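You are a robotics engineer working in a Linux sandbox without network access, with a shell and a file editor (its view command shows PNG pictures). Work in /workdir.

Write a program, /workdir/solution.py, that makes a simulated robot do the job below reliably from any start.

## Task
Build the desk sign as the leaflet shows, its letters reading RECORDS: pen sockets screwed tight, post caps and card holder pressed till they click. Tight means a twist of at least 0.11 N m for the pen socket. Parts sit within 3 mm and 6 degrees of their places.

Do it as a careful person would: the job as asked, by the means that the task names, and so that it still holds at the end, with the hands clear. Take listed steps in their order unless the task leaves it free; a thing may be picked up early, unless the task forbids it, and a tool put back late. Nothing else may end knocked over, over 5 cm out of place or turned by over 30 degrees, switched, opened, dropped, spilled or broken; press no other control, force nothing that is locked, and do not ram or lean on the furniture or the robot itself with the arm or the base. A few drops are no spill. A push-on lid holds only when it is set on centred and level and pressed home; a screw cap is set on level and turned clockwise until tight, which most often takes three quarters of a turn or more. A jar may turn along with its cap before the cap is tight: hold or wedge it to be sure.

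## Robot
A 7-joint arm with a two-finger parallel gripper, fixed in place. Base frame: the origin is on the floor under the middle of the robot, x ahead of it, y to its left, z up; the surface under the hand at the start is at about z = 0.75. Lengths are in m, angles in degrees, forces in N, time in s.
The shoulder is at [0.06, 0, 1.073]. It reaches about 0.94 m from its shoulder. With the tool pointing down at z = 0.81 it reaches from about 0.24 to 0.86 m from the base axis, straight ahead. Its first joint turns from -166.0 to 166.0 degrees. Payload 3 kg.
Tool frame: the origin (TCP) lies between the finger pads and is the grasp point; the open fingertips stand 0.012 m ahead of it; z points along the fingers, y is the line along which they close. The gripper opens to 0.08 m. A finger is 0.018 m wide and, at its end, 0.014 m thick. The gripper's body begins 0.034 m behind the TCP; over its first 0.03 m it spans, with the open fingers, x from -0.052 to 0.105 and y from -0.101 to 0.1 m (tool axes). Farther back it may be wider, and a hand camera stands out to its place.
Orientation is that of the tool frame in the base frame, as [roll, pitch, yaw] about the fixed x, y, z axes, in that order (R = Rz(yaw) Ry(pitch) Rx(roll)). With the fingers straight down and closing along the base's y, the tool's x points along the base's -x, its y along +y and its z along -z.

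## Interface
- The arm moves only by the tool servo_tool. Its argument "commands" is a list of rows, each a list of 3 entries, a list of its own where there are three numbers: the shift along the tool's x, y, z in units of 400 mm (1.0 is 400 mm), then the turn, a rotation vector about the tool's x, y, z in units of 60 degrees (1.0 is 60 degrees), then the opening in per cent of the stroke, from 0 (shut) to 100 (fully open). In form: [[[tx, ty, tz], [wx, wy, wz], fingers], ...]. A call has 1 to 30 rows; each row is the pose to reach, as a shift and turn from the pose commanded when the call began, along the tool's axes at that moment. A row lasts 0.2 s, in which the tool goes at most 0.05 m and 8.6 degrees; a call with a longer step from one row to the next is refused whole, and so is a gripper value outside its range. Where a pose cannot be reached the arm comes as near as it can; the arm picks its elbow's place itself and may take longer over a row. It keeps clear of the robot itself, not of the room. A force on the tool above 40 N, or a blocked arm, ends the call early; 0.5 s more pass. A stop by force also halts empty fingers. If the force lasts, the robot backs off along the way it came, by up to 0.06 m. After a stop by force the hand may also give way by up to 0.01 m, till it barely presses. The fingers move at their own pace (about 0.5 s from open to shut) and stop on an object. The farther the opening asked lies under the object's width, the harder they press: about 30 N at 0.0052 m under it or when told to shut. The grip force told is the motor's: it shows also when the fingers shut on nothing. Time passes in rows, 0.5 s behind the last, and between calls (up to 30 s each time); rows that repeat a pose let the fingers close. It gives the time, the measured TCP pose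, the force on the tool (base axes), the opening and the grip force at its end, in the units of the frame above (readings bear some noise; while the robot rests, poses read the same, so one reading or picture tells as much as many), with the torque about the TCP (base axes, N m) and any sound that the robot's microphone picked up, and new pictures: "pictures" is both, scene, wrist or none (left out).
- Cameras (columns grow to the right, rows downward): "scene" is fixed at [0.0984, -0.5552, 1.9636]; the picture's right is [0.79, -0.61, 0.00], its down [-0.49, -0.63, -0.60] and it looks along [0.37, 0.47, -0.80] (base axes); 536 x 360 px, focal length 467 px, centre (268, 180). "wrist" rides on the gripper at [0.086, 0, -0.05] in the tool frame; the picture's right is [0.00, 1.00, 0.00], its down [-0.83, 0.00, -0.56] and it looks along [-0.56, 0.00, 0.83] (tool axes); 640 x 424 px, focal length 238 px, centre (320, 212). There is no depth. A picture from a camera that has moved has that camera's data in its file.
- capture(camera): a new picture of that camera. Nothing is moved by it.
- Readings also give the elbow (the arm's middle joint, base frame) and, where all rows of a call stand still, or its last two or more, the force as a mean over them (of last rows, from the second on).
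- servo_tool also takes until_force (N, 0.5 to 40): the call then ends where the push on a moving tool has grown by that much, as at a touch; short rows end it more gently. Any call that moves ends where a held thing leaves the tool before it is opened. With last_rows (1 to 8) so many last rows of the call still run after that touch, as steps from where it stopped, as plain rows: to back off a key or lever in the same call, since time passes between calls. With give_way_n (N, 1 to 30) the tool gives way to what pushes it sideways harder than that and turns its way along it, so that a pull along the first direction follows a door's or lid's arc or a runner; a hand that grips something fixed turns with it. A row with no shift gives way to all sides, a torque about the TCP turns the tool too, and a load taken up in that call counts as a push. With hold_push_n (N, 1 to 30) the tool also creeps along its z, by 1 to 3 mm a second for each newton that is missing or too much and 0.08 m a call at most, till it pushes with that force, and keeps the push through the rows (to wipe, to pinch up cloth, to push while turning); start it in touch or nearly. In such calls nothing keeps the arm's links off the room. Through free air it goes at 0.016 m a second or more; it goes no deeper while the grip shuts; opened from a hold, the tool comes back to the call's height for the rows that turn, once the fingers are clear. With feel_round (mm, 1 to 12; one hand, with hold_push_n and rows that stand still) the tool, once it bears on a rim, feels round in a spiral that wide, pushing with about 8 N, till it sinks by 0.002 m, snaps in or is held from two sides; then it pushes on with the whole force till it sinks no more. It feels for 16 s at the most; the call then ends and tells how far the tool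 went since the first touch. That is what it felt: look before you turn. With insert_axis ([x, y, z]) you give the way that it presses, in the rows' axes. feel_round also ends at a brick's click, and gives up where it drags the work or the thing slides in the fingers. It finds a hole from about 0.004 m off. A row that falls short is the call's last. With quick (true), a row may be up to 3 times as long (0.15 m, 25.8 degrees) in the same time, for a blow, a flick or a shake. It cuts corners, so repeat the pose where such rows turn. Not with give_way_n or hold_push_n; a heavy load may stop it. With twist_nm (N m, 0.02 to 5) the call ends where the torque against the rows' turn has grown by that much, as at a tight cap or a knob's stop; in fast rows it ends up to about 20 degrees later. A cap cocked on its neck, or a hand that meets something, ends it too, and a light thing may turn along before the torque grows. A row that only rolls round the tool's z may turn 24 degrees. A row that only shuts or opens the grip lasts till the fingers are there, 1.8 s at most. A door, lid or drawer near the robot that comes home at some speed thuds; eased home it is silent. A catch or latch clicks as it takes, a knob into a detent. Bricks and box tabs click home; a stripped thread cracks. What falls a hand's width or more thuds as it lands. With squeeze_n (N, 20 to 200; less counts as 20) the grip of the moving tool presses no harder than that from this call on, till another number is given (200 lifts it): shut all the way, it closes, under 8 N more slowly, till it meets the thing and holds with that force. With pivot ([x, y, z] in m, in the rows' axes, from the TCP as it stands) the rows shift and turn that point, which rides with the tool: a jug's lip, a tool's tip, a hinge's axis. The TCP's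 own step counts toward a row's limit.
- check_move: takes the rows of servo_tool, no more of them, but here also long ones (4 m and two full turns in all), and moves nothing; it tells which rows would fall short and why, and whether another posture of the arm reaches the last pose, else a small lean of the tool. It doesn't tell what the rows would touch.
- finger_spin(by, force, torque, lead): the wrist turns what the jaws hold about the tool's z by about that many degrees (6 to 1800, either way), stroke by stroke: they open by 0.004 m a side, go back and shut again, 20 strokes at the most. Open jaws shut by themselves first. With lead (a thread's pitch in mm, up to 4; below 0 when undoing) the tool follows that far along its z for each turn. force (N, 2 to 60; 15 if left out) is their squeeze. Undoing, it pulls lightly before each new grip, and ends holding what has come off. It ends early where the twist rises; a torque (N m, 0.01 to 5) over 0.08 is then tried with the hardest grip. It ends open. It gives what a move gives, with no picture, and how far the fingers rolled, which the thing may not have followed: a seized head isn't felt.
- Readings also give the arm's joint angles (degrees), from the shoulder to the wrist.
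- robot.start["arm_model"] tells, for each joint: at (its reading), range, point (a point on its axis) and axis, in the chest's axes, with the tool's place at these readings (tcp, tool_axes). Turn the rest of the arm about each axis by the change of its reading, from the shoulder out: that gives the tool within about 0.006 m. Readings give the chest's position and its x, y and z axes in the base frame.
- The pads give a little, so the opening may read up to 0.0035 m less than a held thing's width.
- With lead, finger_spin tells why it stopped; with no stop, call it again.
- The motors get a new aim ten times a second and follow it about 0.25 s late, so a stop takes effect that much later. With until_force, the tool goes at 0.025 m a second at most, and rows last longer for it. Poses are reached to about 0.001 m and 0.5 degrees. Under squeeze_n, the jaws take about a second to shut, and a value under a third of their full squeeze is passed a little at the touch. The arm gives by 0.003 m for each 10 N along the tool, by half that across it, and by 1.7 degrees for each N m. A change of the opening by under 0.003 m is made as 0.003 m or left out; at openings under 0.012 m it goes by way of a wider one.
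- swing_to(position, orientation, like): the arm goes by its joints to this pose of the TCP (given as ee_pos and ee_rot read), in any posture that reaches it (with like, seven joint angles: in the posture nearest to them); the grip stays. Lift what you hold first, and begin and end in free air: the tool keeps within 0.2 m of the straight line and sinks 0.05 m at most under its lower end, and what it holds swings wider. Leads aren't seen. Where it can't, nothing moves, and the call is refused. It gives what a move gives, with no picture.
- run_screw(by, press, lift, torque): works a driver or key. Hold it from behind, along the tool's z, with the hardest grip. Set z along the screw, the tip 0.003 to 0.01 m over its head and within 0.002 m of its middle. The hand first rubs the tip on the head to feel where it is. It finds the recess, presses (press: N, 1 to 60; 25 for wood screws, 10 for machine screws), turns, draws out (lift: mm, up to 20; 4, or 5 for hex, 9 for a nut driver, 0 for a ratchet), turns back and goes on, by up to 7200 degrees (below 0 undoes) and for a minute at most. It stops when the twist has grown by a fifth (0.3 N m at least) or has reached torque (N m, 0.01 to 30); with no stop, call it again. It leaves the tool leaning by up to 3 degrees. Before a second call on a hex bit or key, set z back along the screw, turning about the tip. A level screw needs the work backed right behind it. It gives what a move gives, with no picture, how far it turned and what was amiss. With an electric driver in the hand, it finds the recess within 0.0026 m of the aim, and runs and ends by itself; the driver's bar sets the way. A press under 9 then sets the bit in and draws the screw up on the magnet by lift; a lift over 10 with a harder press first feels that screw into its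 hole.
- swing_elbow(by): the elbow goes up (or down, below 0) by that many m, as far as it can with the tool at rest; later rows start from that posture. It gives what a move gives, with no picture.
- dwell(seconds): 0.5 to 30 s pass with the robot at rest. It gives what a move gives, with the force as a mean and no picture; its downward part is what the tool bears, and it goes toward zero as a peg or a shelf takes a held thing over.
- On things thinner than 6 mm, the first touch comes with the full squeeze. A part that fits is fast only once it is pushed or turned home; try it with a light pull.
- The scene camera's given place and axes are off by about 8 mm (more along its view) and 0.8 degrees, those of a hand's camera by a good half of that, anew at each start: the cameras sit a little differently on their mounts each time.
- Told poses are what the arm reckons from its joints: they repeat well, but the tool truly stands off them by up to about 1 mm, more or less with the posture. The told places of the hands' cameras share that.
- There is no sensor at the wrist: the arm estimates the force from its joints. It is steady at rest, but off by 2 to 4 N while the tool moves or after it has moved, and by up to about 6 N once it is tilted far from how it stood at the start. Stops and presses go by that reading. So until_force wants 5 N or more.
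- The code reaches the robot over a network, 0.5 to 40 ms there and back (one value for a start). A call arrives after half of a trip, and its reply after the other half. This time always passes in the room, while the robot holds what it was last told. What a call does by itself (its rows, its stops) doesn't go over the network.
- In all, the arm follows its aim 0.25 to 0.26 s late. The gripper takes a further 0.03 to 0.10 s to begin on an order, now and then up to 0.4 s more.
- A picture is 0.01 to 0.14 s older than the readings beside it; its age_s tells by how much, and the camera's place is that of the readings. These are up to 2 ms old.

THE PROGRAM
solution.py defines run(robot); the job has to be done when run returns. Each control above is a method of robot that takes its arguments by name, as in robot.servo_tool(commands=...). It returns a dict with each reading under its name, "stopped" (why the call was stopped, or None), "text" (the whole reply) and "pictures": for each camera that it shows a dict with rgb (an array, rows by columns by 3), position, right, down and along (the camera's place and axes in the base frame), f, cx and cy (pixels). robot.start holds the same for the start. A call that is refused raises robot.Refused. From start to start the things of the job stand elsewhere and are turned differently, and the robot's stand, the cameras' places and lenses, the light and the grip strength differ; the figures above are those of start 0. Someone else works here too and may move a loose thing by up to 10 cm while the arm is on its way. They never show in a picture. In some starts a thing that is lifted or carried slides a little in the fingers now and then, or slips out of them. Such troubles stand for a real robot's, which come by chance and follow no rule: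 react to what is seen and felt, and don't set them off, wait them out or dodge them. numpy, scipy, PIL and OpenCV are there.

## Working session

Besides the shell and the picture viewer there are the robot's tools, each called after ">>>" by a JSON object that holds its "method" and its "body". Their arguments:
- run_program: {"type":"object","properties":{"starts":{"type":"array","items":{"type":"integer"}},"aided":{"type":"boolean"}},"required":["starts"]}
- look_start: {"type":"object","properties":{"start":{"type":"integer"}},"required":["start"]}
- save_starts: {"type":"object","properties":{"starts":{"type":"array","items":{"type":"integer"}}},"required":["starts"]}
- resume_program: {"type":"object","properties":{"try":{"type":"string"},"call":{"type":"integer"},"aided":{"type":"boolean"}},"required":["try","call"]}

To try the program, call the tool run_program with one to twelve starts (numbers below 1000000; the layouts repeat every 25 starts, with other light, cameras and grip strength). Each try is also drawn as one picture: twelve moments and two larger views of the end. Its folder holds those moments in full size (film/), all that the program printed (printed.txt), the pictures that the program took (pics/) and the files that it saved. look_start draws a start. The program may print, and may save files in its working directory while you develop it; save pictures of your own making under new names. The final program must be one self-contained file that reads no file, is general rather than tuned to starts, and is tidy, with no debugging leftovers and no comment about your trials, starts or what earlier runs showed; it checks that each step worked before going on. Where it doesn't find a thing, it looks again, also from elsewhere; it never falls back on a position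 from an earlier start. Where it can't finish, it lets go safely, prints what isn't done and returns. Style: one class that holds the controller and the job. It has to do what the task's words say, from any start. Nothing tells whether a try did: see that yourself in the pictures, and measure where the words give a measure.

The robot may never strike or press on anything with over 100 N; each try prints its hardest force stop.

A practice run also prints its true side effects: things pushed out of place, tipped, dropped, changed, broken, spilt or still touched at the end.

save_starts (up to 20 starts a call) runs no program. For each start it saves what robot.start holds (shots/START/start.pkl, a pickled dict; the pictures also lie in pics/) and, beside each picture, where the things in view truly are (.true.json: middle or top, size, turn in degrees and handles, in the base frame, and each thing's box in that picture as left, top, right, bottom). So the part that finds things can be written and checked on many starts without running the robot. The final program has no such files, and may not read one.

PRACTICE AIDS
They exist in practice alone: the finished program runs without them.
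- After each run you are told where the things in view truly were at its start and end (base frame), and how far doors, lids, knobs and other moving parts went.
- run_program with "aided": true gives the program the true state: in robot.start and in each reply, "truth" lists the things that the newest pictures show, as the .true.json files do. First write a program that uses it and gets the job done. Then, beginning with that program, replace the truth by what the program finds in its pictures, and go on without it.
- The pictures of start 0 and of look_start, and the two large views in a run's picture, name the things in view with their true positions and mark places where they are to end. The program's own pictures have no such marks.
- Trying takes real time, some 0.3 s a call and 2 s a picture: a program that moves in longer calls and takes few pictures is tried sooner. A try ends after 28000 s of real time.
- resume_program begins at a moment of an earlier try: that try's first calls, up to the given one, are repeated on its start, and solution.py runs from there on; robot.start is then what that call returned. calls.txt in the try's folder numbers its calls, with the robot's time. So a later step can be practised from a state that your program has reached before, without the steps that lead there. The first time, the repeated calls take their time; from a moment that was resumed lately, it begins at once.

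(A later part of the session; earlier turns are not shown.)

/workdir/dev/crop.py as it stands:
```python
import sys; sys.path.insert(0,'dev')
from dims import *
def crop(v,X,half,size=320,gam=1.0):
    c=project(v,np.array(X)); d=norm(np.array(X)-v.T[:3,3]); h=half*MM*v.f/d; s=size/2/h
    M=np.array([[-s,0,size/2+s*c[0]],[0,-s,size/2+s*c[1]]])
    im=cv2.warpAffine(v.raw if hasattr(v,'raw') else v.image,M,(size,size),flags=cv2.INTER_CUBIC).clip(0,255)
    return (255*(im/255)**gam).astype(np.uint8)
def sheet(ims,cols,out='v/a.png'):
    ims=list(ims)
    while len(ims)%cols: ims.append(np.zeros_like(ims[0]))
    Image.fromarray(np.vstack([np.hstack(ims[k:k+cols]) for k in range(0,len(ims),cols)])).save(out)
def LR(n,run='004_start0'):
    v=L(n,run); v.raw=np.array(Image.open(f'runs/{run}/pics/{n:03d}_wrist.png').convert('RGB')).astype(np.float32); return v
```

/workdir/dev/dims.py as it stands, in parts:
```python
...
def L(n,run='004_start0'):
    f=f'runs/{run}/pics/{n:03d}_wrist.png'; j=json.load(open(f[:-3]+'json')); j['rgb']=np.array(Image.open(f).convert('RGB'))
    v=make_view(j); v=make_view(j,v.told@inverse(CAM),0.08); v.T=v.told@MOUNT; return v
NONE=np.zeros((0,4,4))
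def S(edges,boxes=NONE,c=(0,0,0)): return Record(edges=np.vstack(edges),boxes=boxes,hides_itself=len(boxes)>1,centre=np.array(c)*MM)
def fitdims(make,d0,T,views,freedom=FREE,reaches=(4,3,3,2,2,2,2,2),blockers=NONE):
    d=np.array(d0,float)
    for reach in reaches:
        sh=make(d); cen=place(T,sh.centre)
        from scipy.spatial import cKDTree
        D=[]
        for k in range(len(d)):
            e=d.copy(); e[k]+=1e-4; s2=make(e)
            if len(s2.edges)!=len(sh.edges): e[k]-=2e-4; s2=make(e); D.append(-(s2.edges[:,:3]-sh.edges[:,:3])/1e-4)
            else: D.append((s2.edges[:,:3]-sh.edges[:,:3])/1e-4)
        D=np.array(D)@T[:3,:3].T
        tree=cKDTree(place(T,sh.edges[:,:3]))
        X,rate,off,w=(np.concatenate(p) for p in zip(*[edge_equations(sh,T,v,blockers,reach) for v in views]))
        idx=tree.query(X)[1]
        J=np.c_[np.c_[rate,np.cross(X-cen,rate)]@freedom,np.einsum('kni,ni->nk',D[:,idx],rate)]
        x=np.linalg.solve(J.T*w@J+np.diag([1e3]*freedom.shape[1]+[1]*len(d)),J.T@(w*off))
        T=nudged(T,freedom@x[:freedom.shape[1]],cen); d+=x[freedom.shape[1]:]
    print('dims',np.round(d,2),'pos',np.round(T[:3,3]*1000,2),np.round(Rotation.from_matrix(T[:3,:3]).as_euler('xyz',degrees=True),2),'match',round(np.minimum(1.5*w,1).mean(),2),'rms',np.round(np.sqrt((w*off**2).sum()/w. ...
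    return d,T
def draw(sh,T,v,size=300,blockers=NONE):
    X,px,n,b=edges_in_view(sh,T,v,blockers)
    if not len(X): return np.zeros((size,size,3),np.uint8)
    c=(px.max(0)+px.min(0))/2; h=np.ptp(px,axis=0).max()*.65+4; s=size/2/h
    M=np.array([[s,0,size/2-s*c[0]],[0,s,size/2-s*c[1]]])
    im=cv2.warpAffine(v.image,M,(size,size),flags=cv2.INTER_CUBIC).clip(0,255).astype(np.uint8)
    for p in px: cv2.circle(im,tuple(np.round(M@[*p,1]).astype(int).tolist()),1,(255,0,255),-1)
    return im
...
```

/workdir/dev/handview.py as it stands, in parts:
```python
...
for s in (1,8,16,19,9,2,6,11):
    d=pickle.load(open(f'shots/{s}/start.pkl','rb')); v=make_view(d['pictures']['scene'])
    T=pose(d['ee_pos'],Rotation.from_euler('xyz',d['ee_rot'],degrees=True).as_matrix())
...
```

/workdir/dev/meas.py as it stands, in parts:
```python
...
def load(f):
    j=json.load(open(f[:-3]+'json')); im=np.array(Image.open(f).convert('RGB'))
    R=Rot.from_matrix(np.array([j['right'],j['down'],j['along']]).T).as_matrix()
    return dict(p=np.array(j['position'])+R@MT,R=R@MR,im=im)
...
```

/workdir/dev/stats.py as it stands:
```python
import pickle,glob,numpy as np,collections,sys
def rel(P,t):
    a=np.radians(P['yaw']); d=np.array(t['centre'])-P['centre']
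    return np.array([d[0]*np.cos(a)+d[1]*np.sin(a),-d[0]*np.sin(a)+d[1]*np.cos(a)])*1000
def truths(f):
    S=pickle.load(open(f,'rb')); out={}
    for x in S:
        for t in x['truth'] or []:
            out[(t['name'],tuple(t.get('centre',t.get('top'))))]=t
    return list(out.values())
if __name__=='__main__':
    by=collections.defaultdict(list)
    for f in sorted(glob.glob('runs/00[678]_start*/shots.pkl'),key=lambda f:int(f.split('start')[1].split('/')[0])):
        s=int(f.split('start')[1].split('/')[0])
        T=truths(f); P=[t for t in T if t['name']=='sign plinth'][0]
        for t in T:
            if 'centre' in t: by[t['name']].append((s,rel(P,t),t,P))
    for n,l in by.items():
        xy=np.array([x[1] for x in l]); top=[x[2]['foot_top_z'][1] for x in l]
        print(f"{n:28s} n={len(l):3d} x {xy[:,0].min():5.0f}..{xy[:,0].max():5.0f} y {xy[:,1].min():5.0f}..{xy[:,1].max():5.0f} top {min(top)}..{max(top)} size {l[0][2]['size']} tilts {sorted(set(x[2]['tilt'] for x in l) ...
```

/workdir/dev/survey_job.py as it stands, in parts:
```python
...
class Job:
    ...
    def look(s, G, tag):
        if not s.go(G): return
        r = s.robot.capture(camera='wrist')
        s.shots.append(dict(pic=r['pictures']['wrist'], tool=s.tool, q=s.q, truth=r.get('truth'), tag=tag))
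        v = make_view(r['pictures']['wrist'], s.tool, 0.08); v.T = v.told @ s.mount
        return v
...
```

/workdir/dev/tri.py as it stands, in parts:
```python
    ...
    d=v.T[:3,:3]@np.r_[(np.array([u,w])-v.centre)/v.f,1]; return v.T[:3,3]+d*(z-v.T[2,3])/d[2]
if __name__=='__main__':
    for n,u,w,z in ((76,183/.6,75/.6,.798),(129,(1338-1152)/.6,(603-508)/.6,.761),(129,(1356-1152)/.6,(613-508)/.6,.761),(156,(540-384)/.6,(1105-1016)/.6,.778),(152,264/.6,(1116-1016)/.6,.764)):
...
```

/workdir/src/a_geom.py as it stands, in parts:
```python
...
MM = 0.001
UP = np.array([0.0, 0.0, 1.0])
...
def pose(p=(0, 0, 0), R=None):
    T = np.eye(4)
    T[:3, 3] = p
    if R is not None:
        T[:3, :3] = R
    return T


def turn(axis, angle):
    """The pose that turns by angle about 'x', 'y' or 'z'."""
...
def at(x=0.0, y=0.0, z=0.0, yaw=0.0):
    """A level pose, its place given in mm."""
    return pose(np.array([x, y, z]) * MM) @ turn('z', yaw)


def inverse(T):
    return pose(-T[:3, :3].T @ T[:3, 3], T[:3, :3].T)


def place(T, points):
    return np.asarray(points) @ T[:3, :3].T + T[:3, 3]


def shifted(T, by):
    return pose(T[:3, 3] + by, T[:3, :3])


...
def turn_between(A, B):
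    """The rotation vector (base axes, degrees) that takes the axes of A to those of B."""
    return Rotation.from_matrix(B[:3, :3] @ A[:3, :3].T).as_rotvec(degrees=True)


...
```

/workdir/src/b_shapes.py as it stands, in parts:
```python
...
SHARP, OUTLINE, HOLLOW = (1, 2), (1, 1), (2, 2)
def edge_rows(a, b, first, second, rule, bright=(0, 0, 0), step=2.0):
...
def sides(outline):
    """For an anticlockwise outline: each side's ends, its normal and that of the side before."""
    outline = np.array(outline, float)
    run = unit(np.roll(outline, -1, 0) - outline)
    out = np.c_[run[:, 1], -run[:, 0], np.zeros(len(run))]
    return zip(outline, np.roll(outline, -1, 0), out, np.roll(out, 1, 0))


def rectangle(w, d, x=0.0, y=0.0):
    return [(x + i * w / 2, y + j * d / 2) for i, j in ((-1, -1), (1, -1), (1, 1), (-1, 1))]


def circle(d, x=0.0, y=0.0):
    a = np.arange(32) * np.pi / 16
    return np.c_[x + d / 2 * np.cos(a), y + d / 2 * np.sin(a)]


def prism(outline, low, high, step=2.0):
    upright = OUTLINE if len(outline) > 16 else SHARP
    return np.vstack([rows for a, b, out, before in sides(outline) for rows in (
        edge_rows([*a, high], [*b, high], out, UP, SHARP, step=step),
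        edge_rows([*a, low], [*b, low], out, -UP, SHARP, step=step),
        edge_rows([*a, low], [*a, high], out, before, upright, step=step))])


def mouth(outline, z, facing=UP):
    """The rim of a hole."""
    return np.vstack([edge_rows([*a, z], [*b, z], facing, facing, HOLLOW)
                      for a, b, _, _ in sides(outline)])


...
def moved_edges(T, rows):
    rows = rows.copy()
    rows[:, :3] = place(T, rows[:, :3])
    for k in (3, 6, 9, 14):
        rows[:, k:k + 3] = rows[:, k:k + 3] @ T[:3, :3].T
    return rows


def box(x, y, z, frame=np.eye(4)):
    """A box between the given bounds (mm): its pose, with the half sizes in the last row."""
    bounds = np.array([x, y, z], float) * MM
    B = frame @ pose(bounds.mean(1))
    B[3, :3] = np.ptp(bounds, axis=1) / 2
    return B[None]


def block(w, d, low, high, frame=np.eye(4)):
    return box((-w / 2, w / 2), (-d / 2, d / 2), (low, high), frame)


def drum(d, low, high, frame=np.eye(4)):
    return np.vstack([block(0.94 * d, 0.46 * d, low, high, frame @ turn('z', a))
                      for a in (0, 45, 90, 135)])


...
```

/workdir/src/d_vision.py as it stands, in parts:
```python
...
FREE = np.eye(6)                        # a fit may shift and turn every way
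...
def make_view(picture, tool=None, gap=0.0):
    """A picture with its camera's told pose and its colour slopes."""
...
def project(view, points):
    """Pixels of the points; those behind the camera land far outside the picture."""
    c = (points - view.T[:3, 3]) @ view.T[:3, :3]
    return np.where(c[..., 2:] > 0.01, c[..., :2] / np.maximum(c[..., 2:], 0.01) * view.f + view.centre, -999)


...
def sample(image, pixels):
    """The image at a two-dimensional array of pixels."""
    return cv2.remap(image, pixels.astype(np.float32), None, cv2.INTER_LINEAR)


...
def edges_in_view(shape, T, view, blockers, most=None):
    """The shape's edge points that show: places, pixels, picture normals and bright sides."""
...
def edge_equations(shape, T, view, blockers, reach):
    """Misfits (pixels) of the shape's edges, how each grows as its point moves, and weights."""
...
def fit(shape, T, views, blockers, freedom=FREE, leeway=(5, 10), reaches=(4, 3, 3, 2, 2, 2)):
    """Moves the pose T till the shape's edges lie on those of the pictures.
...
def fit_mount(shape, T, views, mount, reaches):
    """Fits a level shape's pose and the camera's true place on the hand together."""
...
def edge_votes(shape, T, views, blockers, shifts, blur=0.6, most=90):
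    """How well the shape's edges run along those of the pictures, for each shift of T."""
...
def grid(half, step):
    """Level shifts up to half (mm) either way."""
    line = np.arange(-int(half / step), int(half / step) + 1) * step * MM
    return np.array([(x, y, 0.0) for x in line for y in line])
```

View /workdir/v/a.png

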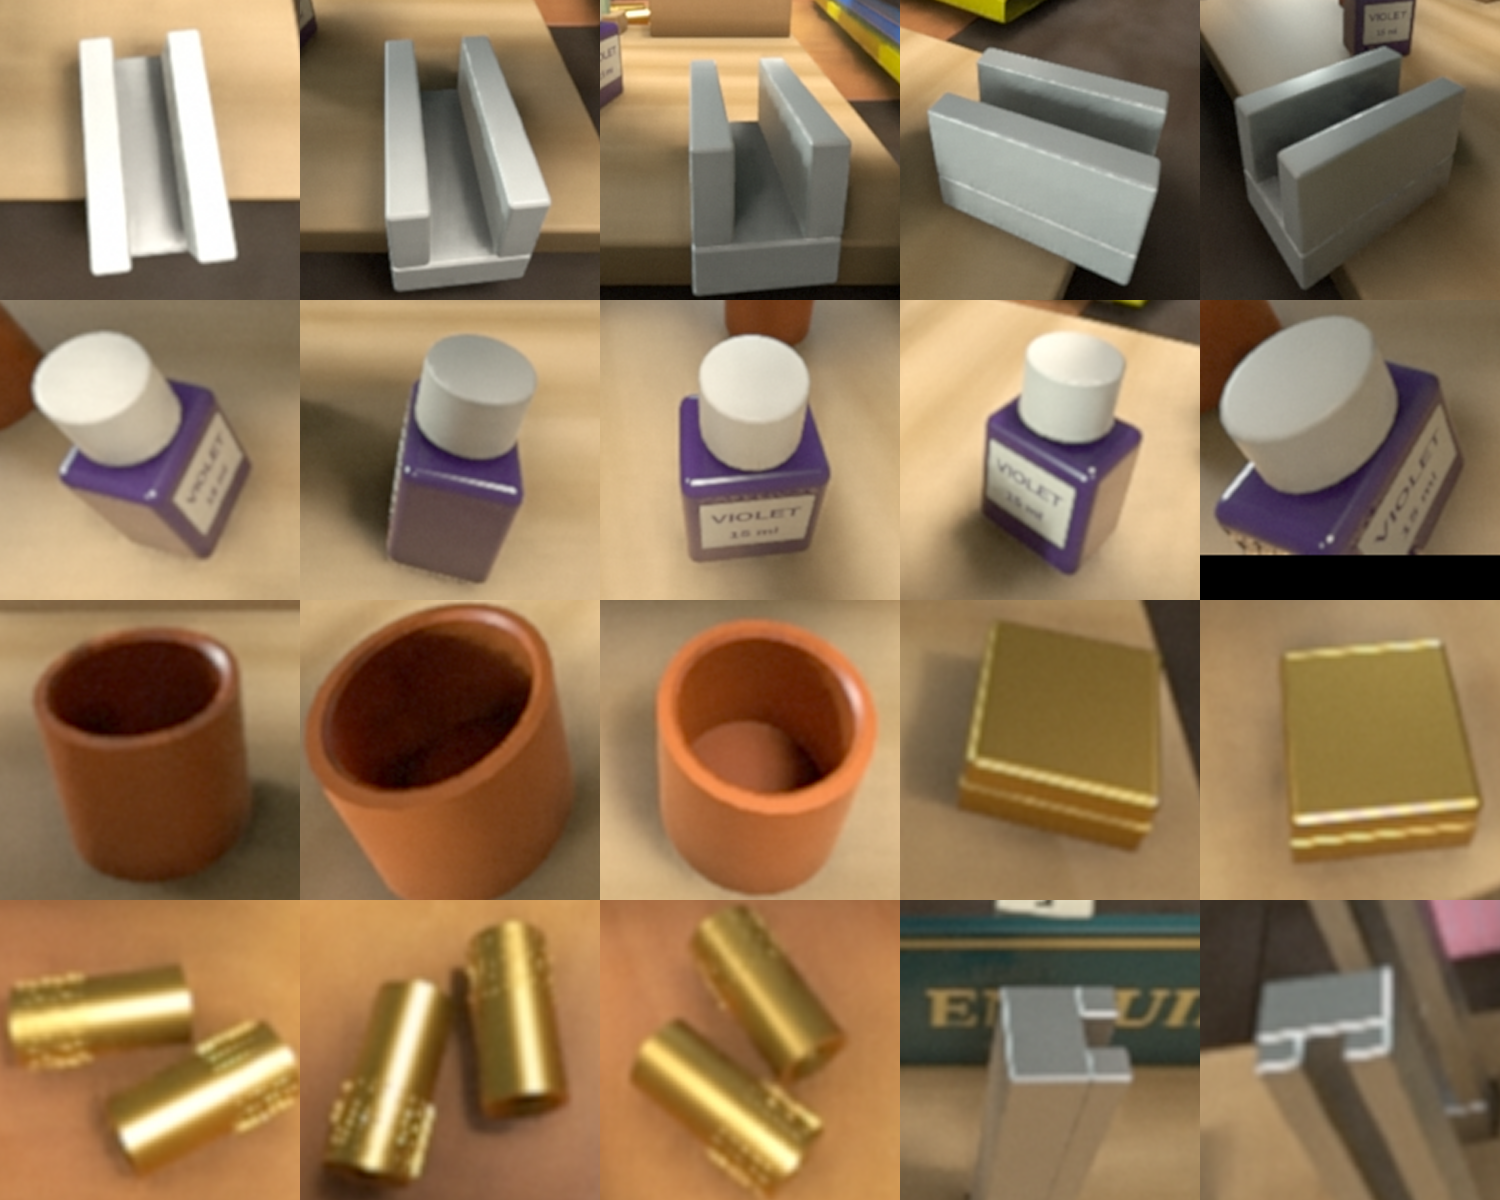

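```bash
cd /workdir; cat > dev/d3.py <<'E'
import sys; sys.path.insert(0,'dev')
from crop import *
def search(sh,T,V,yaws,half=8):
    g=grid(half,1); c=[(edge_votes(sh,T@turn('z',a),V,NONE,g,1.0,200),a) for a in yaws]
    s,a=max(c,key=lambda b:b[0].max()); return shifted(T@turn('z',a),g[s.argmax()])
ZF=FREE[:,[0,1,5]]; RF=FREE[:,[0,1]]
ims=[]
def holder(d):
    w,dp,h,gap,base=d
    o=[(-dp/2,0),(dp/2,0),(dp/2,h),(gap/2,h),(gap/2,base),(-gap/2,base),(-gap/2,h),(-dp/2,h)]
    F=pose(R=np.array([[0,0,1],[1,0,0],[0,1,0.]]))
    return S([moved_edges(F,prism(o,-w/2,w/2))],np.vstack([block(w,dp,0,base)]+[box((-w/2,w/2),(s*gap/2,s*dp/2),(0,h)) for s in (-1,1)]),(0,0,17))
V=[L(n) for n in (76,80,85,90,95,100)]
d=[50,30,34,14,10]; T=search(holder(d),at(541,-345,764),V,range(-30,30,2)); d,T=fitdims(holder,d,T,V,FREE[:,[0,1,2,5]]); ims+=[draw(holder(d),T,V[k]) for k in (1,4)]
def ink(d):
    w,dp,h,c,top=d
    return S([prism(rectangle(w,dp),0,h),prism(circle(c),h,top)],np.vstack([block(w,dp,0,h),drum(c,h,top)]),(0,0,25))
V=[L(n) for n in (76,80,105,110,115,119)]
d=[30,23,38,21,54]; d,T=fitdims(ink,d,at(604,-275,764,-15),V,ZF); ims+=[draw(ink(d),T,V[k]) for k in (3,4)]
def pot(d):
    return S([prism(circle(d[0]),0,d[1]),mouth(circle(d[2]),d[1])],NONE,(0,0,17))
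V=[L(n) for n in (76,105,115,119,124)]
d=[36,34,30]; d,T=fitdims(pot,d,at(642,-209,764),V,RF); ims+=[draw(pot(d),T,V[k]) for k in (4,)]
def cap(d): return S([prism(rectangle(d[0],d[1]),0,d[2])],NONE,(0,0,7))
V=[L(n) for n in (142,156,161,152)]
d=[24,24,13]; T=search(cap(d),at(661,277.5,764),V,range(-45,45,2)); d,T=fitdims(cap,d,T,V,ZF); ims+=[draw(cap(d),T,V[k]) for k in (1,2)]
def sock(d): return S([prism(circle(d[0]),-d[1]/2,d[1]/2)],NONE,(0,0,0))
V=[L(n) for n in (129,133,138)]
for p in ((818.6,-254),(836.9,-223.5)):
    d=[20,42]; g=grid(6,1); c=[(edge_votes(sock(d),at(*p,760,a)@turn('y',90),V,NONE,g,1.0,200),a) for a in range(0,180,3)]
    s,a=max(c,key=lambda b:b[0].max()); T=shifted(at(*p,760,a)@turn('y',90),g[s.argmax()])
    d,T=fitdims(sock,d,T,V,FREE[:,[0,1,2,5]]); ims+=[draw(sock(d),T,V[1])]
def post(d):
    w,h,g,dp=d; a=w/2
    o=[(-a,-a),(a,-a),(a,-g/2),(a-dp,-g/2),(a-dp,g/2),(a,g/2),(a,a),(-a,a)]
    return S([prism(o,14,h)],np.vstack([box((-a,a-dp),(-a,a),(0,h))]+[box((-a,a),(s*g/2,s*a),(0,h)) for s in (-1,1)]),(0,0,44))
V=[L(n) for n in (142,147,152,165)]
for y in (425,480):
    d=[18,88,6.5,6]; d,T=fitdims(post,d,at(698,y,758,-90),V,ZF,(3,2,2,2,2)); ims+=[draw(post(d),T,V[0])]
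def bx(d): return S([prism(rectangle(d[0],d[1]),8,d[2])],NONE,(0,0,30))
V=[L(n) for n in (142,147,152,156,161,165)]
d=[172,5,60]; d,T=fitdims(bx,d,at(750,385,758,-90),V,ZF,(3,2,2,2,2)); ims+=[draw(bx(d),T,V[0])]
V=[L(n) for n in (110,115,119,124,129,133,138)]
d=[88,12,52]; d,T=fitdims(bx,d,at(735,-200,768,-90),V,ZF,(3,2,2,2,2)); ims+=[draw(bx(d),T,V[3])]
def let(d): return S([prism(rectangle(d[0],d[1]),0,d[2])],NONE,(0,0,22))
V=[L(n) for n in (170,174,179,183)]
d=[26,16,44]; d,T=fitdims(let,d,at(416,268,750,-98),V,ZF,(3,2,2,2,2)); ims+=[draw(let(d),T,V[k]) for k in (0,2)]
sheet(ims,5)
E
python3 dev/d3.py
```

```text
dims [49.69 29.87 34.01 14.29 11.96] pos [ 541.57 -344.74  764.39] [0.   0.   5.07] match 0.69 rms 0.52
dims [28.95 21.8  38.91 20.98 54.43] pos [ 602.8 -275.8  764. ] [  0.     0.   -17.05] match 0.54 rms 0.68
dims [35.98 34.41 31.02] pos [ 640.88 -209.62  764.  ] [0. 0. 0.] match 0.65 rms 0.59
dims [25.62 24.13 15.69] pos [663.56 275.67 764.  ] [  0.    0.  -14.7] match 0.73 rms 0.48
dims [22.51 37.89] pos [ 811.94 -247.8   763.49] [-119.35   90.      0.  ] match 0.52 rms 0.47
dims [14.23 45.48] pos [ 841.78 -226.22  764.95] [-98.82  90.     0.  ] match 0.62 rms 0.42
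dims [17.77 89.17  6.14  5.68] pos [696.72 424.41 758.  ] [  0.    0.  -89.2] match 0.63 rms 0.47
dims [17.76 89.5   6.2   5.1 ] pos [696.85 479.09 758.  ] [  0.     0.   -89.51] match 0.61 rms 0.49
dims [171.31   5.    61.11] pos [748.65 383.81 758.  ] [  0.     0.   -90.02] match 0.56 rms 0.68
dims [87.95 12.29 52.55] pos [ 733.94 -201.    768.  ] [  0.     0.   -90.07] match 0.77 rms 0.42
dims [26.07 15.75 44.75] pos [414.95 267.35 750.  ] [  0.     0.   -99.31] match 0.71 rms 0.53<sys>:0: UserWarning: Gimbal lock detected. Setting third angle to zero since it is not possible to uniquely determine all angles.
```

View /workdir/v/a.png

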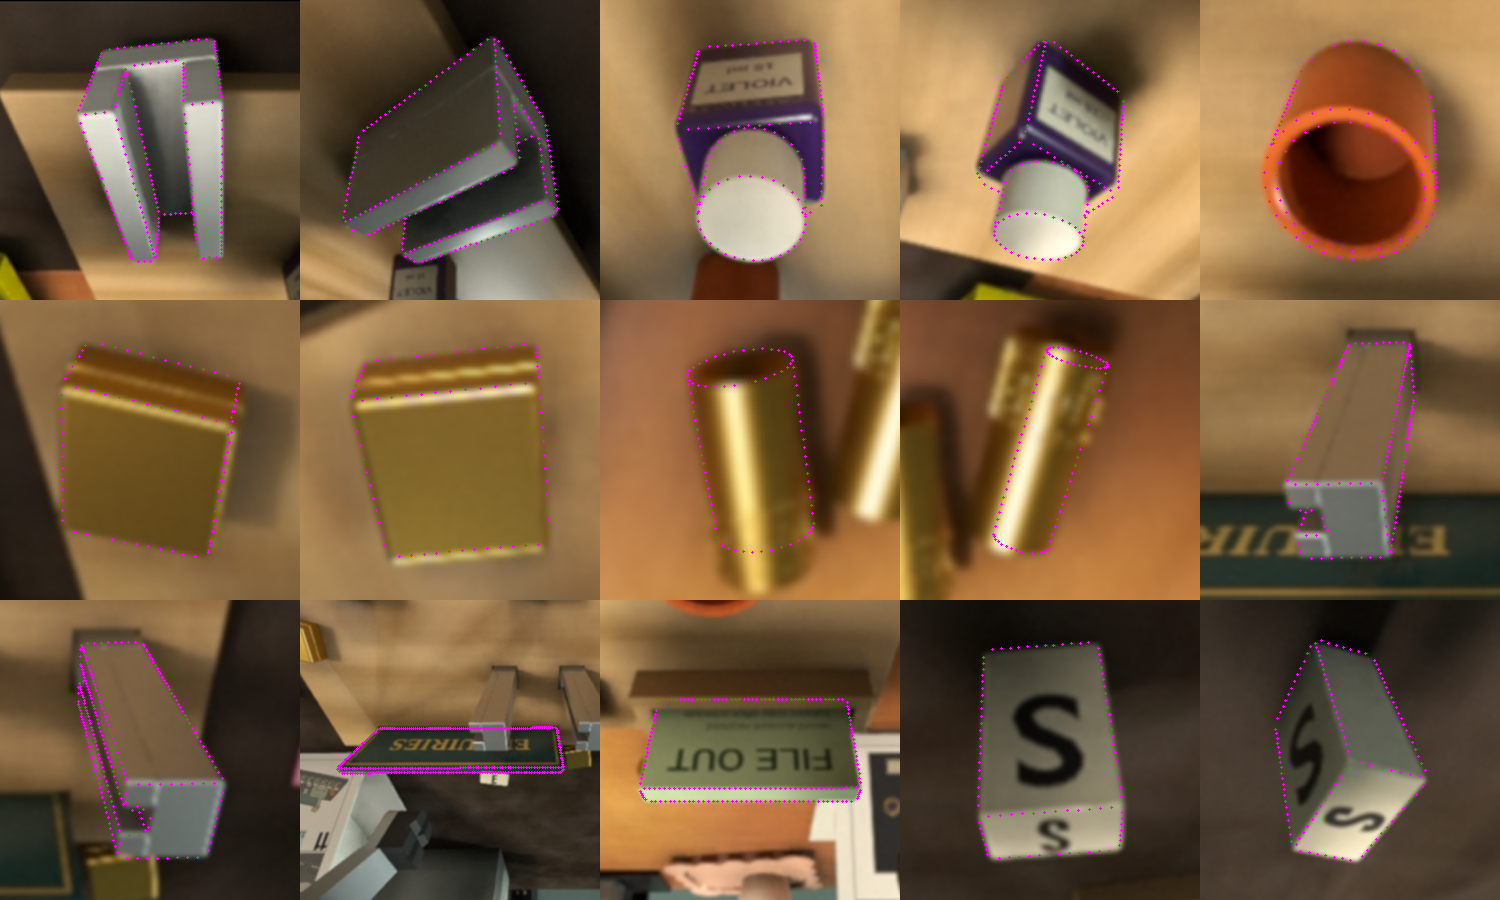

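```bash
cd /workdir; cat > dev/orth.py <<'E'
import sys; sys.path.insert(0,'dev')
from crop import *
from stats import truths
ims=[]
for s in range(25):
    st=pickle.load(open(f'shots/{s}/start.pkl','rb')); v=make_view(st['pictures']['scene']); v.image=st['pictures']['scene']['rgb']
    P=[t for t in json.load(open(glob.glob(f'shots/{s}/**/*scene*.true.json',recursive=True)[0]))['things'] if t['name']=='sign plinth'][0]
    T=pose([*P['centre'][:2],0.76])@turn('z',P['yaw'])
    x,y=np.meshgrid(np.arange(-660,720,3.6),np.arange(520,-300,-3.6))
    im=sample(v.image,project(v,place(T,np.dstack([x,y,0*x])*MM)))
    im=(255*(im/255.)**.75).astype(np.uint8)
    for gx in range(-600,701,100):
        for gy in range(-200,501,100): cv2.circle(im,(int((gx+660)/3.6),int((520-gy)/3.6)),1,(255,0,0),-1)
    cv2.putText(im,str(s),(3,18),0,.6,(255,255,0),2); ims.append(im)
sheet(ims[:24],4)
E
python3 dev/orth.py
```

```text
(no output)
```

View /workdir/v/a.png

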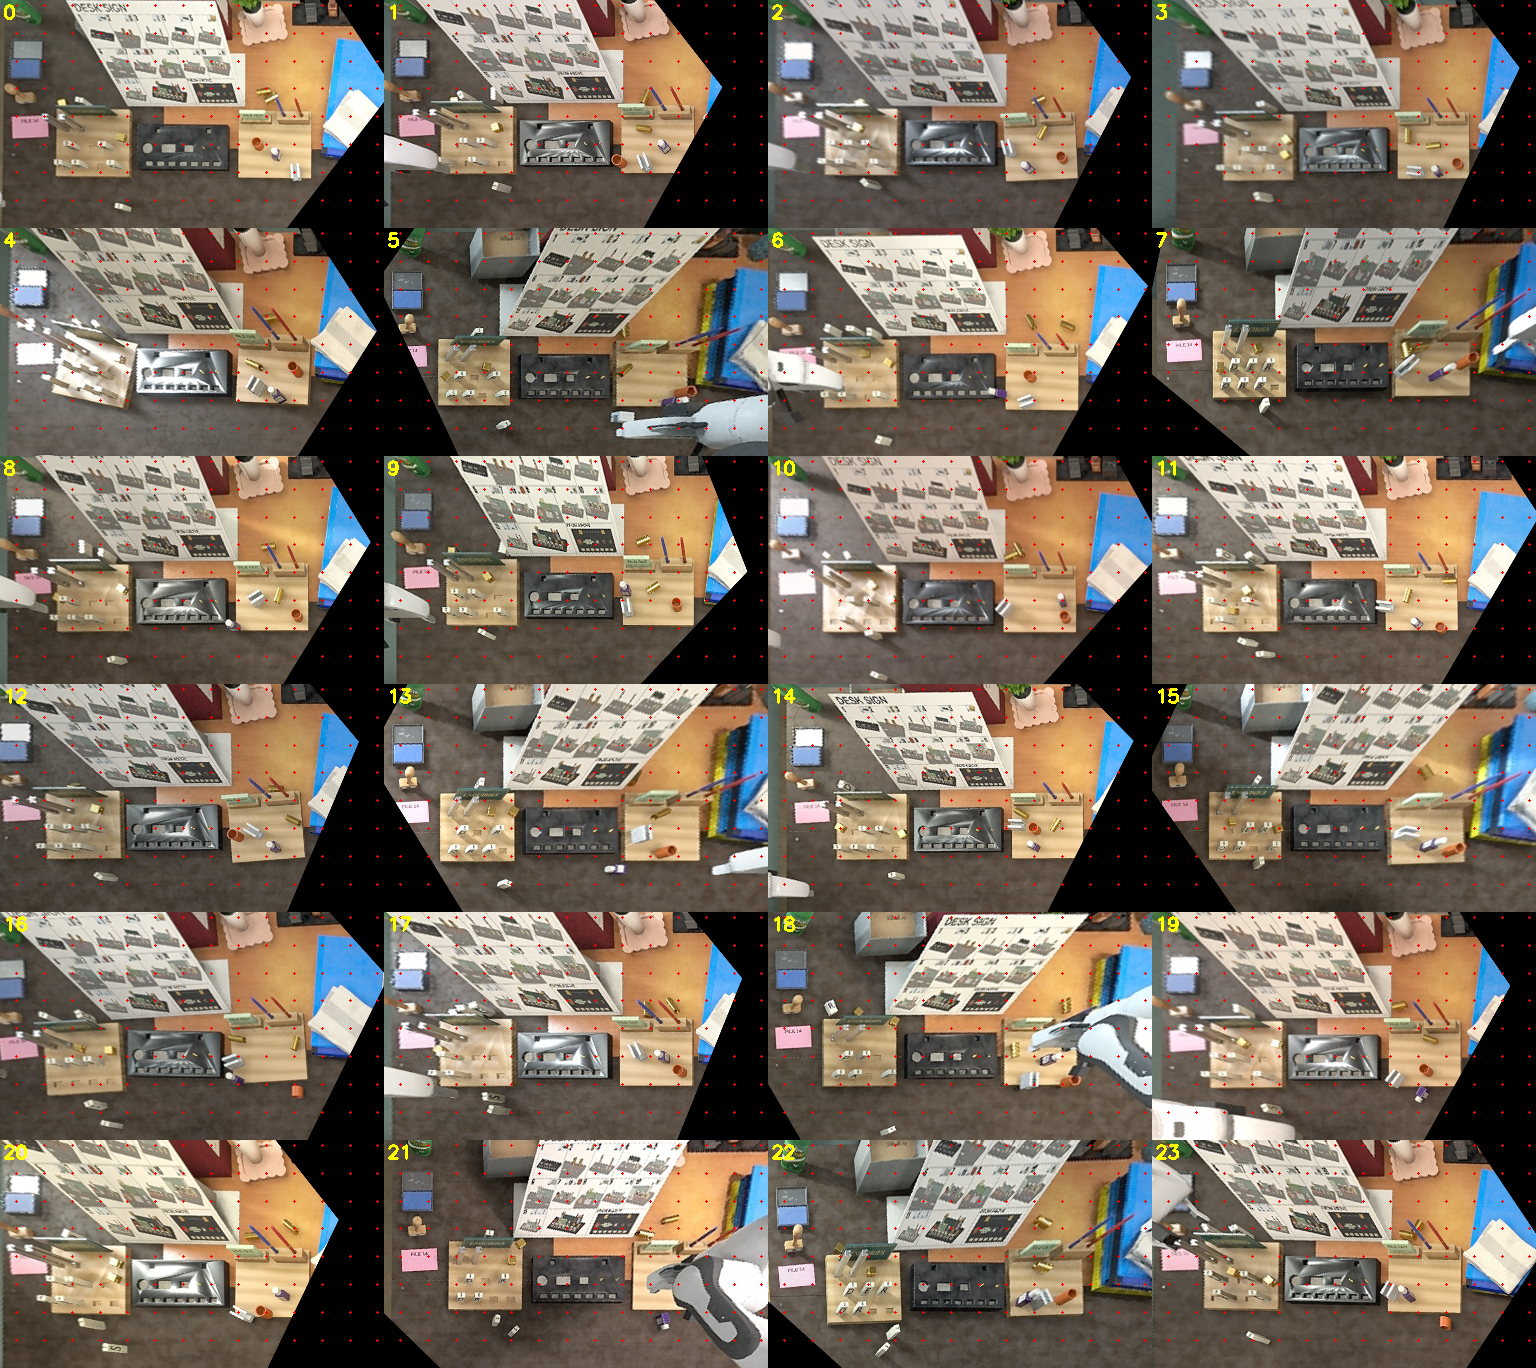

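```bash
cd /workdir; cat > dev/d4.py <<'E'
import sys; sys.path.insert(0,'dev')
from crop import *
from stats import truths
from scipy.spatial import cKDTree
def rec2(fo,fl,ro,rim):
    return np.vstack([edge_rows([*a,fl],[*b,fl],-out,UP,HOLLOW,-out,2.5) for a,b,out,_ in sides(fo)]+[edge_rows([*a,rim],[*b,rim],-out,UP,OUTLINE,-out,2.5) for a,b,out,_ in sides(ro)])
names='top rimz sw sd sfw sfd pitch sy sfl  pd pfd px py pfl  hw hd hfw hfd hx hy hfl  iw id ifw ifd ix iy ifl  ow ofw ox oy ofl W D'.split()
def plinth(d):
    top,rim=d[:2]; a=d[2:9]; b=d[9:14]; c=d[14:21]; e=d[21:28]; f=d[28:33]
    outer=np.vstack([edge_rows([*p,top],[*q,top],out,UP,OUTLINE,step=4) for p,q,out,_ in sides(rectangle(d[33],d[34]))])
    return S([rec2(rectangle(a[2],a[3],a[4]*k,a[5]),a[6],rectangle(a[0],a[1],a[4]*k,a[5]),rim) for k in range(-3,4)]+[rec2(circle(b[1],b[2],b[3]),b[4],circle(b[0],b[2],b[3]),rim)]+[rec2(rectangle(*c[2:6]),c[6],rectangle(*c[:2],*c[4:6]),rim) for c in (c,e)]+[rec2(rectangle(f[1],f[1],s*f[2],f[3]),f[4],rectangle(f[0],f[0],s*f[2],f[3]),rim) for s in (-1,1)]+[outer])
d=np.array([23,22, 27.5,17.5,26,16,40,-61.5,14, 38,37,-125,-7,16, 52,32,52,32,-51,-7,16, 33,26,32,25,21,-7,16, 19.5,19,89,58,8,320,160.])
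D=[]
for s in range(12):
    f=f'runs/006_start{s}/shots.pkl'; sh=pickle.load(open(f,'rb')); P=[t for t in truths(f) if t['name']=='sign plinth'][0]
    V=[make_view(x['pic'],x['tool'],0.08) for x in sh if x['tag']!='survey']
    T0=pose([*P['centre'][:2],.75])@turn('z',P['yaw'])
    # first: shift-only mount from the first view
    g=grid(14,1); sc=edge_votes(plinth(d),T0,V[:1],NONE,g,1.0,200); 
    m=pose(V[0].told[:3,:3].T@-g[sc.argmax()])
    T,m=fit_mount(plinth(d),T0,V,m,(10,8,6,5,4,3,2,2))
    print(s,np.round((T-T0)[:3,3]*1000,2),np.round(turn_between(T0,T)[2],2),np.round(m[:3,3]*1000,2),np.round(Rotation.from_matrix(m[:3,:3]).as_rotvec(degrees=True),2))
    for v in V: v.image=v.image[...,:1].astype(np.uint8)
    D.append([V,T,m,T0])
for it in range(8):
    sh=plinth(d); dd=[]
    for k in range(len(d)):
        e=d.copy(); e[k]+=1e-4; s2=plinth(e)
        if len(s2.edges)!=len(sh.edges): e[k]-=2e-4; s2=plinth(e); dd.append(-(s2.edges[:,:3]-sh.edges[:,:3])/1e-4)
        else: dd.append((s2.edges[:,:3]-sh.edges[:,:3])/1e-4)
    dd=np.array(dd); H=np.eye(len(d))*1.; g=np.zeros(len(d)); rr=[];keep=[]
    for V,T,m,T0 in D:
        tree=cKDTree(place(T,sh.edges[:,:3]))
        for v in V:
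            X,rate,off,w=edge_equations(sh,T,v,NONE,2 if it>1 else 3)
            Jd=np.einsum('kni,ni->nk',dd[:,tree.query(X)[1]]@T[:3,:3].T,rate); Jv=np.c_[rate,np.cross(X-T[:3,3],rate)]
            Hv=np.linalg.inv(Jv.T*w@Jv+np.diag(np.repeat([.4*MM,np.radians(.1)],3)**-2.)*5); B=Jd.T*w@Jv
            H+=Jd.T*w@Jd-B@Hv@B.T; g+=Jd.T@(w*off)-B@Hv@(Jv.T@(w*off)); rr.append((w*off**2).sum()/w.sum())
    d+=np.linalg.solve(H,g)
    for x in D: x[1],x[2]=fit_mount(plinth(d),x[1],x[0],x[2],(2,2))
    print(it,np.sqrt(np.mean(rr)))
print(' '.join(f'{n}={x:.2f}' for n,x in zip(names,d)))
for V,T,m,T0 in D:
    e=np.array([(fit(plinth(d),T,[v],NONE)[0]-T)[:3,3]*1000 for v in V])
    print(np.round((T-T0)[:3,3]*1000,2),np.round(m[:3,3]*1000,2),'view scatter',np.round(e.std(0),2))
pickle.dump([x[1:] for x in D],open('v/cal12.pkl','wb'))
E
time python3 dev/d4.py
```

```text
0 [-0.59  0.5  -0.34] -0.26 [ 8.14 -5.11  2.07] [ 0.18 -0.19  0.14]
1 [-0.21  0.27  1.5 ] 0.12 [ 2.27 -1.28  4.63] [0.39 0.03 0.27]
2 [ 0.74 -1.37  0.66] 0.24 [-1.59 -3.56  4.73] [-0.95  0.27  0.09]
3 [-0.17 -1.48  0.  ] 0.02 [ 1.04 -1.02  0.62] [-0.17 -0.03 -0.14]
4 [ 0.31 -0.94  1.53] -0.3 [-1.97 -1.31  6.27] [-0.21 -0.13  0.36]
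5 [-0.4   1.13  0.24] -0.0 [ 8.37 -0.09  5.25] [0.06 0.09 0.23]
6 [ 0.97 -0.08  0.12] 0.12 [-8.69 -2.97  7.15] [ 0.25 -0.44 -0.19]
7 [1.56 0.07 0.74] 0.06 [ 0.49 -3.44 -2.07] [-0.21 -0.81  0.21]
8 [ 1.66 -0.86 -1.08] 0.36 [-1.25 -2.91  3.12] [-0.14 -0.05 -0.24]
9 [ 1.15  2.66 -0.35] -0.46 [ 0.81 -0.03  6.59] [ 0.59 -0.72  0.24]
10 [0.1  0.23 0.82] 0.21 [ 4.96 -5.51 -6.12] [-0.07  0.03  0.06]
11 [ 0.59 -1.41  0.76] -0.02 [ 1.62  0.43 -2.51] [-0.55  0.4   0.49]
0 0.740090528841338
1 0.5417039582963891
2 0.4036813764177223
3 0.38662461689737104
4 0.37938949633851693
5 0.37443133643753834
6 0.37054387093921193
7 0.3674501842698747
top=22.30 rimz=21.45 sw=26.72 sd=16.83 sfw=27.19 sfd=17.29 pitch=40.15 sy=-60.45 sfl=13.40 pd=37.12 pfd=36.93 px=-126.37 py=-6.17 pfl=15.67 hw=50.38 hd=31.25 hfw=53.46 hfd=31.50 hx=-51.30 hy=-6.15 hfl=15.15 iw=32.15 id=25.12 ifw=32.12 ifd=25.39 ix=20.08 iy=-6.23 ifl=15.45 ow=19.60 ofw=19.50 ox=89.86 oy=57.94 ofl=7.43 W=321.57 D=159.34
[-1.12 -0.53 -0.34] [ 7.82 -5.25  3.09] view scatter [0.1  0.17 0.18]
[-0.78 -0.36  0.86] [ 2.33 -1.55  5.72] view scatter [0.16 0.22 0.38]
[ 0.16 -1.78  0.67] [-1.77 -2.75  5.13] view scatter [0.17 0.21 0.34]
[-0.71 -1.8  -0.19] [0.86 0.14 1.03] view scatter [0.28 0.07 0.4 ]
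[-0.25 -1.28  1.22] [-2.17 -0.44  6.7 ] view scatter [0.23 0.14 0.26]
[-1.04  0.82  0.22] [8.08 0.62 5.53] view scatter [0.12 0.12 0.35]
[ 0.37 -1.44  0.15] [-8.56 -3.3   8.62] view scatter [0.19 0.12 0.18]
[ 0.98 -0.3   0.3 ] [ 0.45 -2.81 -1.5 ] view scatter [0.15 0.19 0.33]
[ 1.07 -1.15 -1.06] [-1.45 -1.94  3.54] view scatter [0.2  0.25 0.51]
[ 0.49  1.55 -0.06] [ 0.68 -0.52  7.76] view scatter [0.26 0.38 0.59]
[-0.45 -0.05  1.04] [ 4.72 -4.42 -6.05] view scatter [0.12 0.26 0.25]
[-0.01 -1.69  0.99] [ 1.29  1.56 -2.38] view scatter [0.07 0.22 0.22]
real	0m8.661s
user	0m9.376s
sys	0m0.581s
```

```bash
cd /workdir; cat > dev/d5.py <<'E'
import sys; sys.path.insert(0,'dev')
src=open('dev/d4.py').read(); exec(src[:src.index('D=[]')])
d=np.array([22,21.4, 26.8,16.8,27.1,17.2,40,-60,13.5, 37,36.8,-126,-6,15.7, 50.6,31.1,52.5,31.3,-51,-6,15.3, 32,25,32,25.2,20,-6,15.5, 19.4,19.4,89.5,58,7.5,320,159.])
cal=pickle.load(open('v/cal12.pkl','rb')); sh=plinth(d)
for s in range(12):
    f=f'runs/006_start{s}/shots.pkl'; S_=pickle.load(open(f,'rb'))
    V=[make_view(x['pic'],x['tool'],0.08) for x in S_ if x['tag']!='survey']; T,m,T0=cal[s]; f0=V[0].f
    T,m=fit_mount(sh,T,V,m,(3,2,2,2,2)); out=[]
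    # linear extra parameters: f scale, k1, cx, cy
    rows=[];rhs=[];W=[]
    for v in V:
        X,px,n,b=edges_in_view(sh,T,v,NONE,400); _,rate,off,w=edge_equations(sh,T,v,NONE,2)
        own=rate@v.T[:3,:3]; u=px-v.centre; r2=(u**2).sum(1)/v.f**2
        rows.append(np.c_[rate,np.cross(X-T[:3,3],rate)[:,2],-own,-np.cross(place(inverse(v.T),X),own),(u*n).sum(1),(u*n).sum(1)*r2]); rhs.append(off); W.append(w)
    J,r,w=np.vstack(rows),np.concatenate(rhs),np.concatenate(W)
    x=np.linalg.solve(J.T*w@J,J.T@(w*r))
    print(s,round(f0,1),V[0].centre,'dT',np.round((T-T0)[:3,3]*1000,2),'m',np.round(m[:3,3]*1000,2),'rms %.3f -> %.3f'%(np.sqrt((w*r**2).sum()/w.sum()),np.sqrt((w*(r-J@x)**2).sum()/w.sum())),'f %.4f k1 %.4f'%tuple(x[-2:]),'dz',np.round(x[[2,6]]*1000,2))
E
time python3 dev/d5.py
```

```text
0 237.7 [319.5 211.5] dT [-1.32 -0.53 -0.16] m [ 7.71 -5.25  3.76] rms 0.384 -> 0.382 f 0.0017 k1 0.0009 dz [-0.03 -0.33]
1 237.7 [319.5 211.5] dT [-1.02 -0.33  1.13] m [ 2.23 -1.52  6.31] rms 0.372 -> 0.370 f 0.0001 k1 -0.0012 dz [-0.01  0.12]
2 237.7 [319.5 211.5] dT [-0.09 -1.77  0.89] m [-1.72 -2.75  5.74] rms 0.351 -> 0.350 f 0.0004 k1 0.0003 dz [-0.   -0.08]
3 237.7 [319.5 211.5] dT [-0.94 -1.82  0.04] m [0.77 0.12 1.67] rms 0.347 -> 0.346 f -0.0011 k1 -0.0008 dz [0.03 0.25]
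4 237.7 [319.5 211.5] dT [-0.47 -1.3   1.36] m [-2.25 -0.51  7.39] rms 0.376 -> 0.369 f -0.0013 k1 0.0019 dz [ 0.05 -0.04]
5 237.7 [319.5 211.5] dT [-1.28  0.79  0.41] m [8.08 0.54 6.17] rms 0.367 -> 0.366 f 0.0002 k1 0.0008 dz [-0.   -0.11]
6 237.7 [319.5 211.5] dT [ 0.15 -1.4   0.29] m [-8.56 -3.38  9.28] rms 0.351 -> 0.351 f 0.0003 k1 0.0005 dz [ 0.   -0.09]
7 237.7 [319.5 211.5] dT [ 0.78 -0.33  0.49] m [ 0.44 -2.83 -0.83] rms 0.355 -> 0.354 f 0.0005 k1 0.0007 dz [-0.01 -0.14]
8 237.7 [319.5 211.5] dT [ 0.84 -1.12 -0.86] m [-1.46 -2.03  4.2 ] rms 0.389 -> 0.387 f 0.0016 k1 -0.0003 dz [-0.04 -0.18]
9 237.7 [319.5 211.5] dT [ 0.25  1.57 -0.24] m [ 0.6  -0.92  8.69] rms 0.445 -> 0.442 f -0.0025 k1 -0.0005 dz [0.09 0.38]
10 237.7 [319.5 211.5] dT [-0.64 -0.09  1.12] m [ 4.7  -4.62 -5.28] rms 0.375 -> 0.371 f 0.0025 k1 0.0012 dz [-0.06 -0.48]
11 237.7 [319.5 211.5] dT [-0.25 -1.71  1.19] m [ 1.24  1.48 -1.67] rms 0.348 -> 0.343 f 0.0031 k1 0.0007 dz [-0.07 -0.51]
real	0m1.295s
user	0m1.400s
sys	0m0.088s
```

```bash
cd /workdir; cat > dev/o2.py <<'E'
import sys; sys.path.insert(0,'dev')
from crop import *
cal=pickle.load(open('v/cal12.pkl','rb'))
def load(s):
    S_=pickle.load(open(f'runs/006_start{s}/shots.pkl','rb')); T,m,T0=cal[s]; V=[]
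    for x in S_:
        v=make_view(x['pic'],x['tool'],0.08); v.T=v.told@m; v.raw=x['pic']['rgb']; V.append(v)
    return V,T
def ortho(v,P,x0,x1,y0,y1,z,s,step=20):
    x,y=np.meshgrid(np.arange(x0,x1,1/s),np.arange(y1,y0,-1/s))
    im=cv2.remap(v.raw,project(v,place(P,np.dstack([x,y,0*x+z])*MM)).astype(np.float32),None,cv2.INTER_CUBIC); im=(255*(im/255.)**.8).astype(np.uint8)
    for gx in range(-1000,1000,step):
        for gy in range(-1000,1000,step): cv2.circle(im,(int((gx-x0)*s),int((y1-gy)*s)),1,(255,0,0),-1)
        if gx%(2*step)==0: cv2.putText(im,str(gx),(int((gx-x0)*s)-12,10),0,.35,(0,255,0)); cv2.putText(im,str(gx),(0,int((y1-gx)*s)+4),0,.35,(0,255,0))
    return im
if __name__=='__main__':
    V,P=load(0); print([np.round(place(inverse(P),v.T[:3,3])*1000) for v in V[8:]])
    sheet([ortho(V[11],P,-480,-170,-130,180,14,2.4),ortho(V[-1],P,170,480,-130,180,14,2.4)],2)
E
python3 dev/o2.py
```

```text
[array([  -0., -199.,  295.]), array([-201., -200.,  276.]), array([-382., -179.,  275.]), array([-253.,  -19.,  275.]), array([-322.,    0.,  324.]), array([ 199., -159.,  275.]), array([ 378., -160.,  277.]), array([398.,   0., 295.]), array([249.,   1., 295.])]
```

View /workdir/v/a.png

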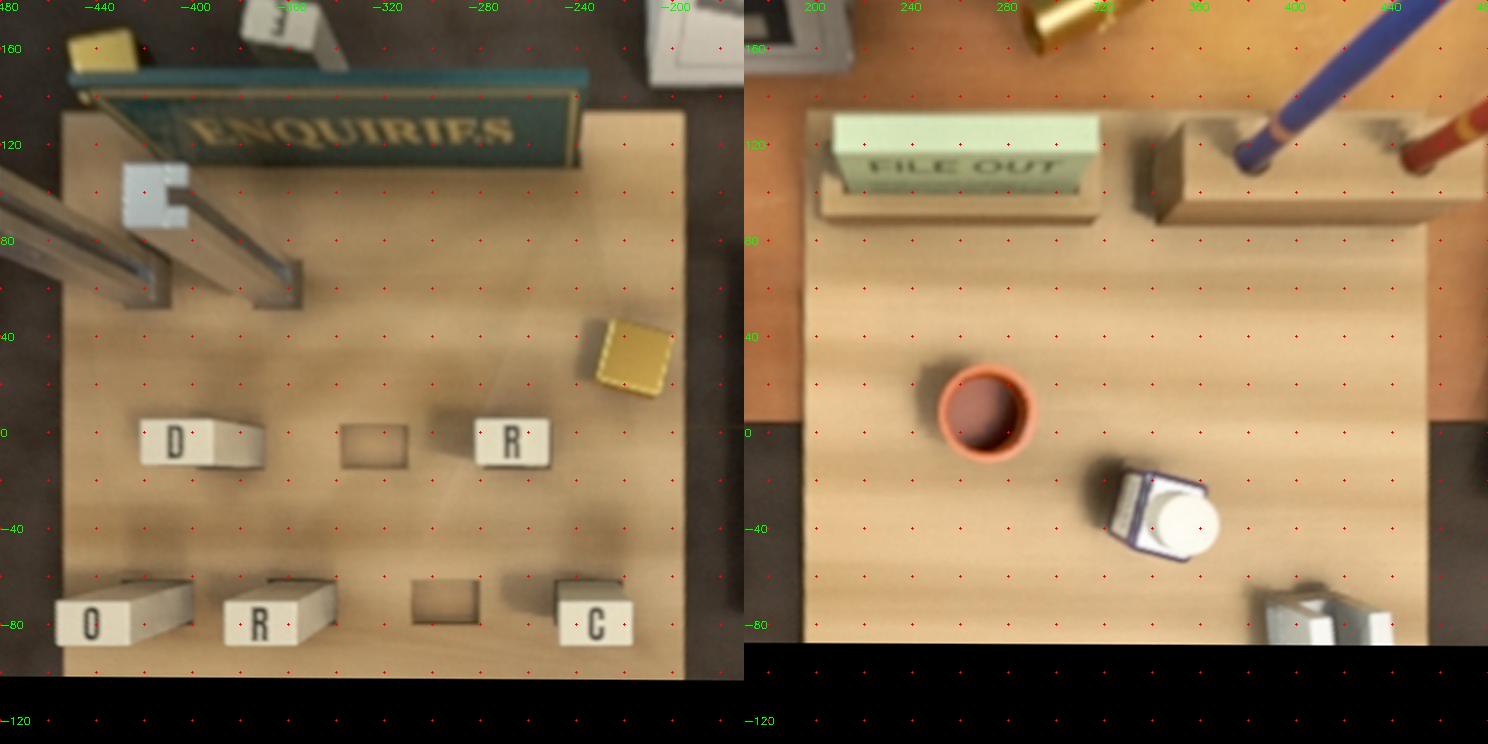

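```bash
cd /workdir; cat > dev/d6.py <<'E'
import sys; sys.path.insert(0,'dev')
from o2 import *
V,P=load(0); V2=[L(n) for n in (110,115,119,124,129,133,138)]
def tray(d):
    return S([prism(rectangle(d[0],d[1]),0,14,3),prism(rectangle(d[2],d[3],d[4],d[5]),14,d[6]),prism(rectangle(d[7],d[8],d[9],d[10]),14,d[11])],np.vstack([block(d[0],d[1],0,14),block(d[2],d[3],14,d[6],at(d[4],d[5])),block(d[7],d[8],14,d[11],at(d[9],d[10]))]))
T=P@at(325,15)
d,T=fitdims(tray,[260,240,112,26,-65,85,24,100,26,68,85,44],T,V[8:]+V2,FREE[:,[0,1,5]],(6,5,4,3,3,2,2,2),blockers=block(88,12,18,70,P@at(260,100)))
sheet([draw(tray(d),T,v,750) for v in (V[-3],V2[3])],2)
E
python3 dev/d6.py
```

```text
dims [260.06 240.14 108.86  29.11 -65.16  85.62  31.44 108.92  29.17  70.23
  85.84  49.45] pos [ 648.18 -265.67  749.66] [  0.     0.   -90.23] match 0.64 rms 0.55
```

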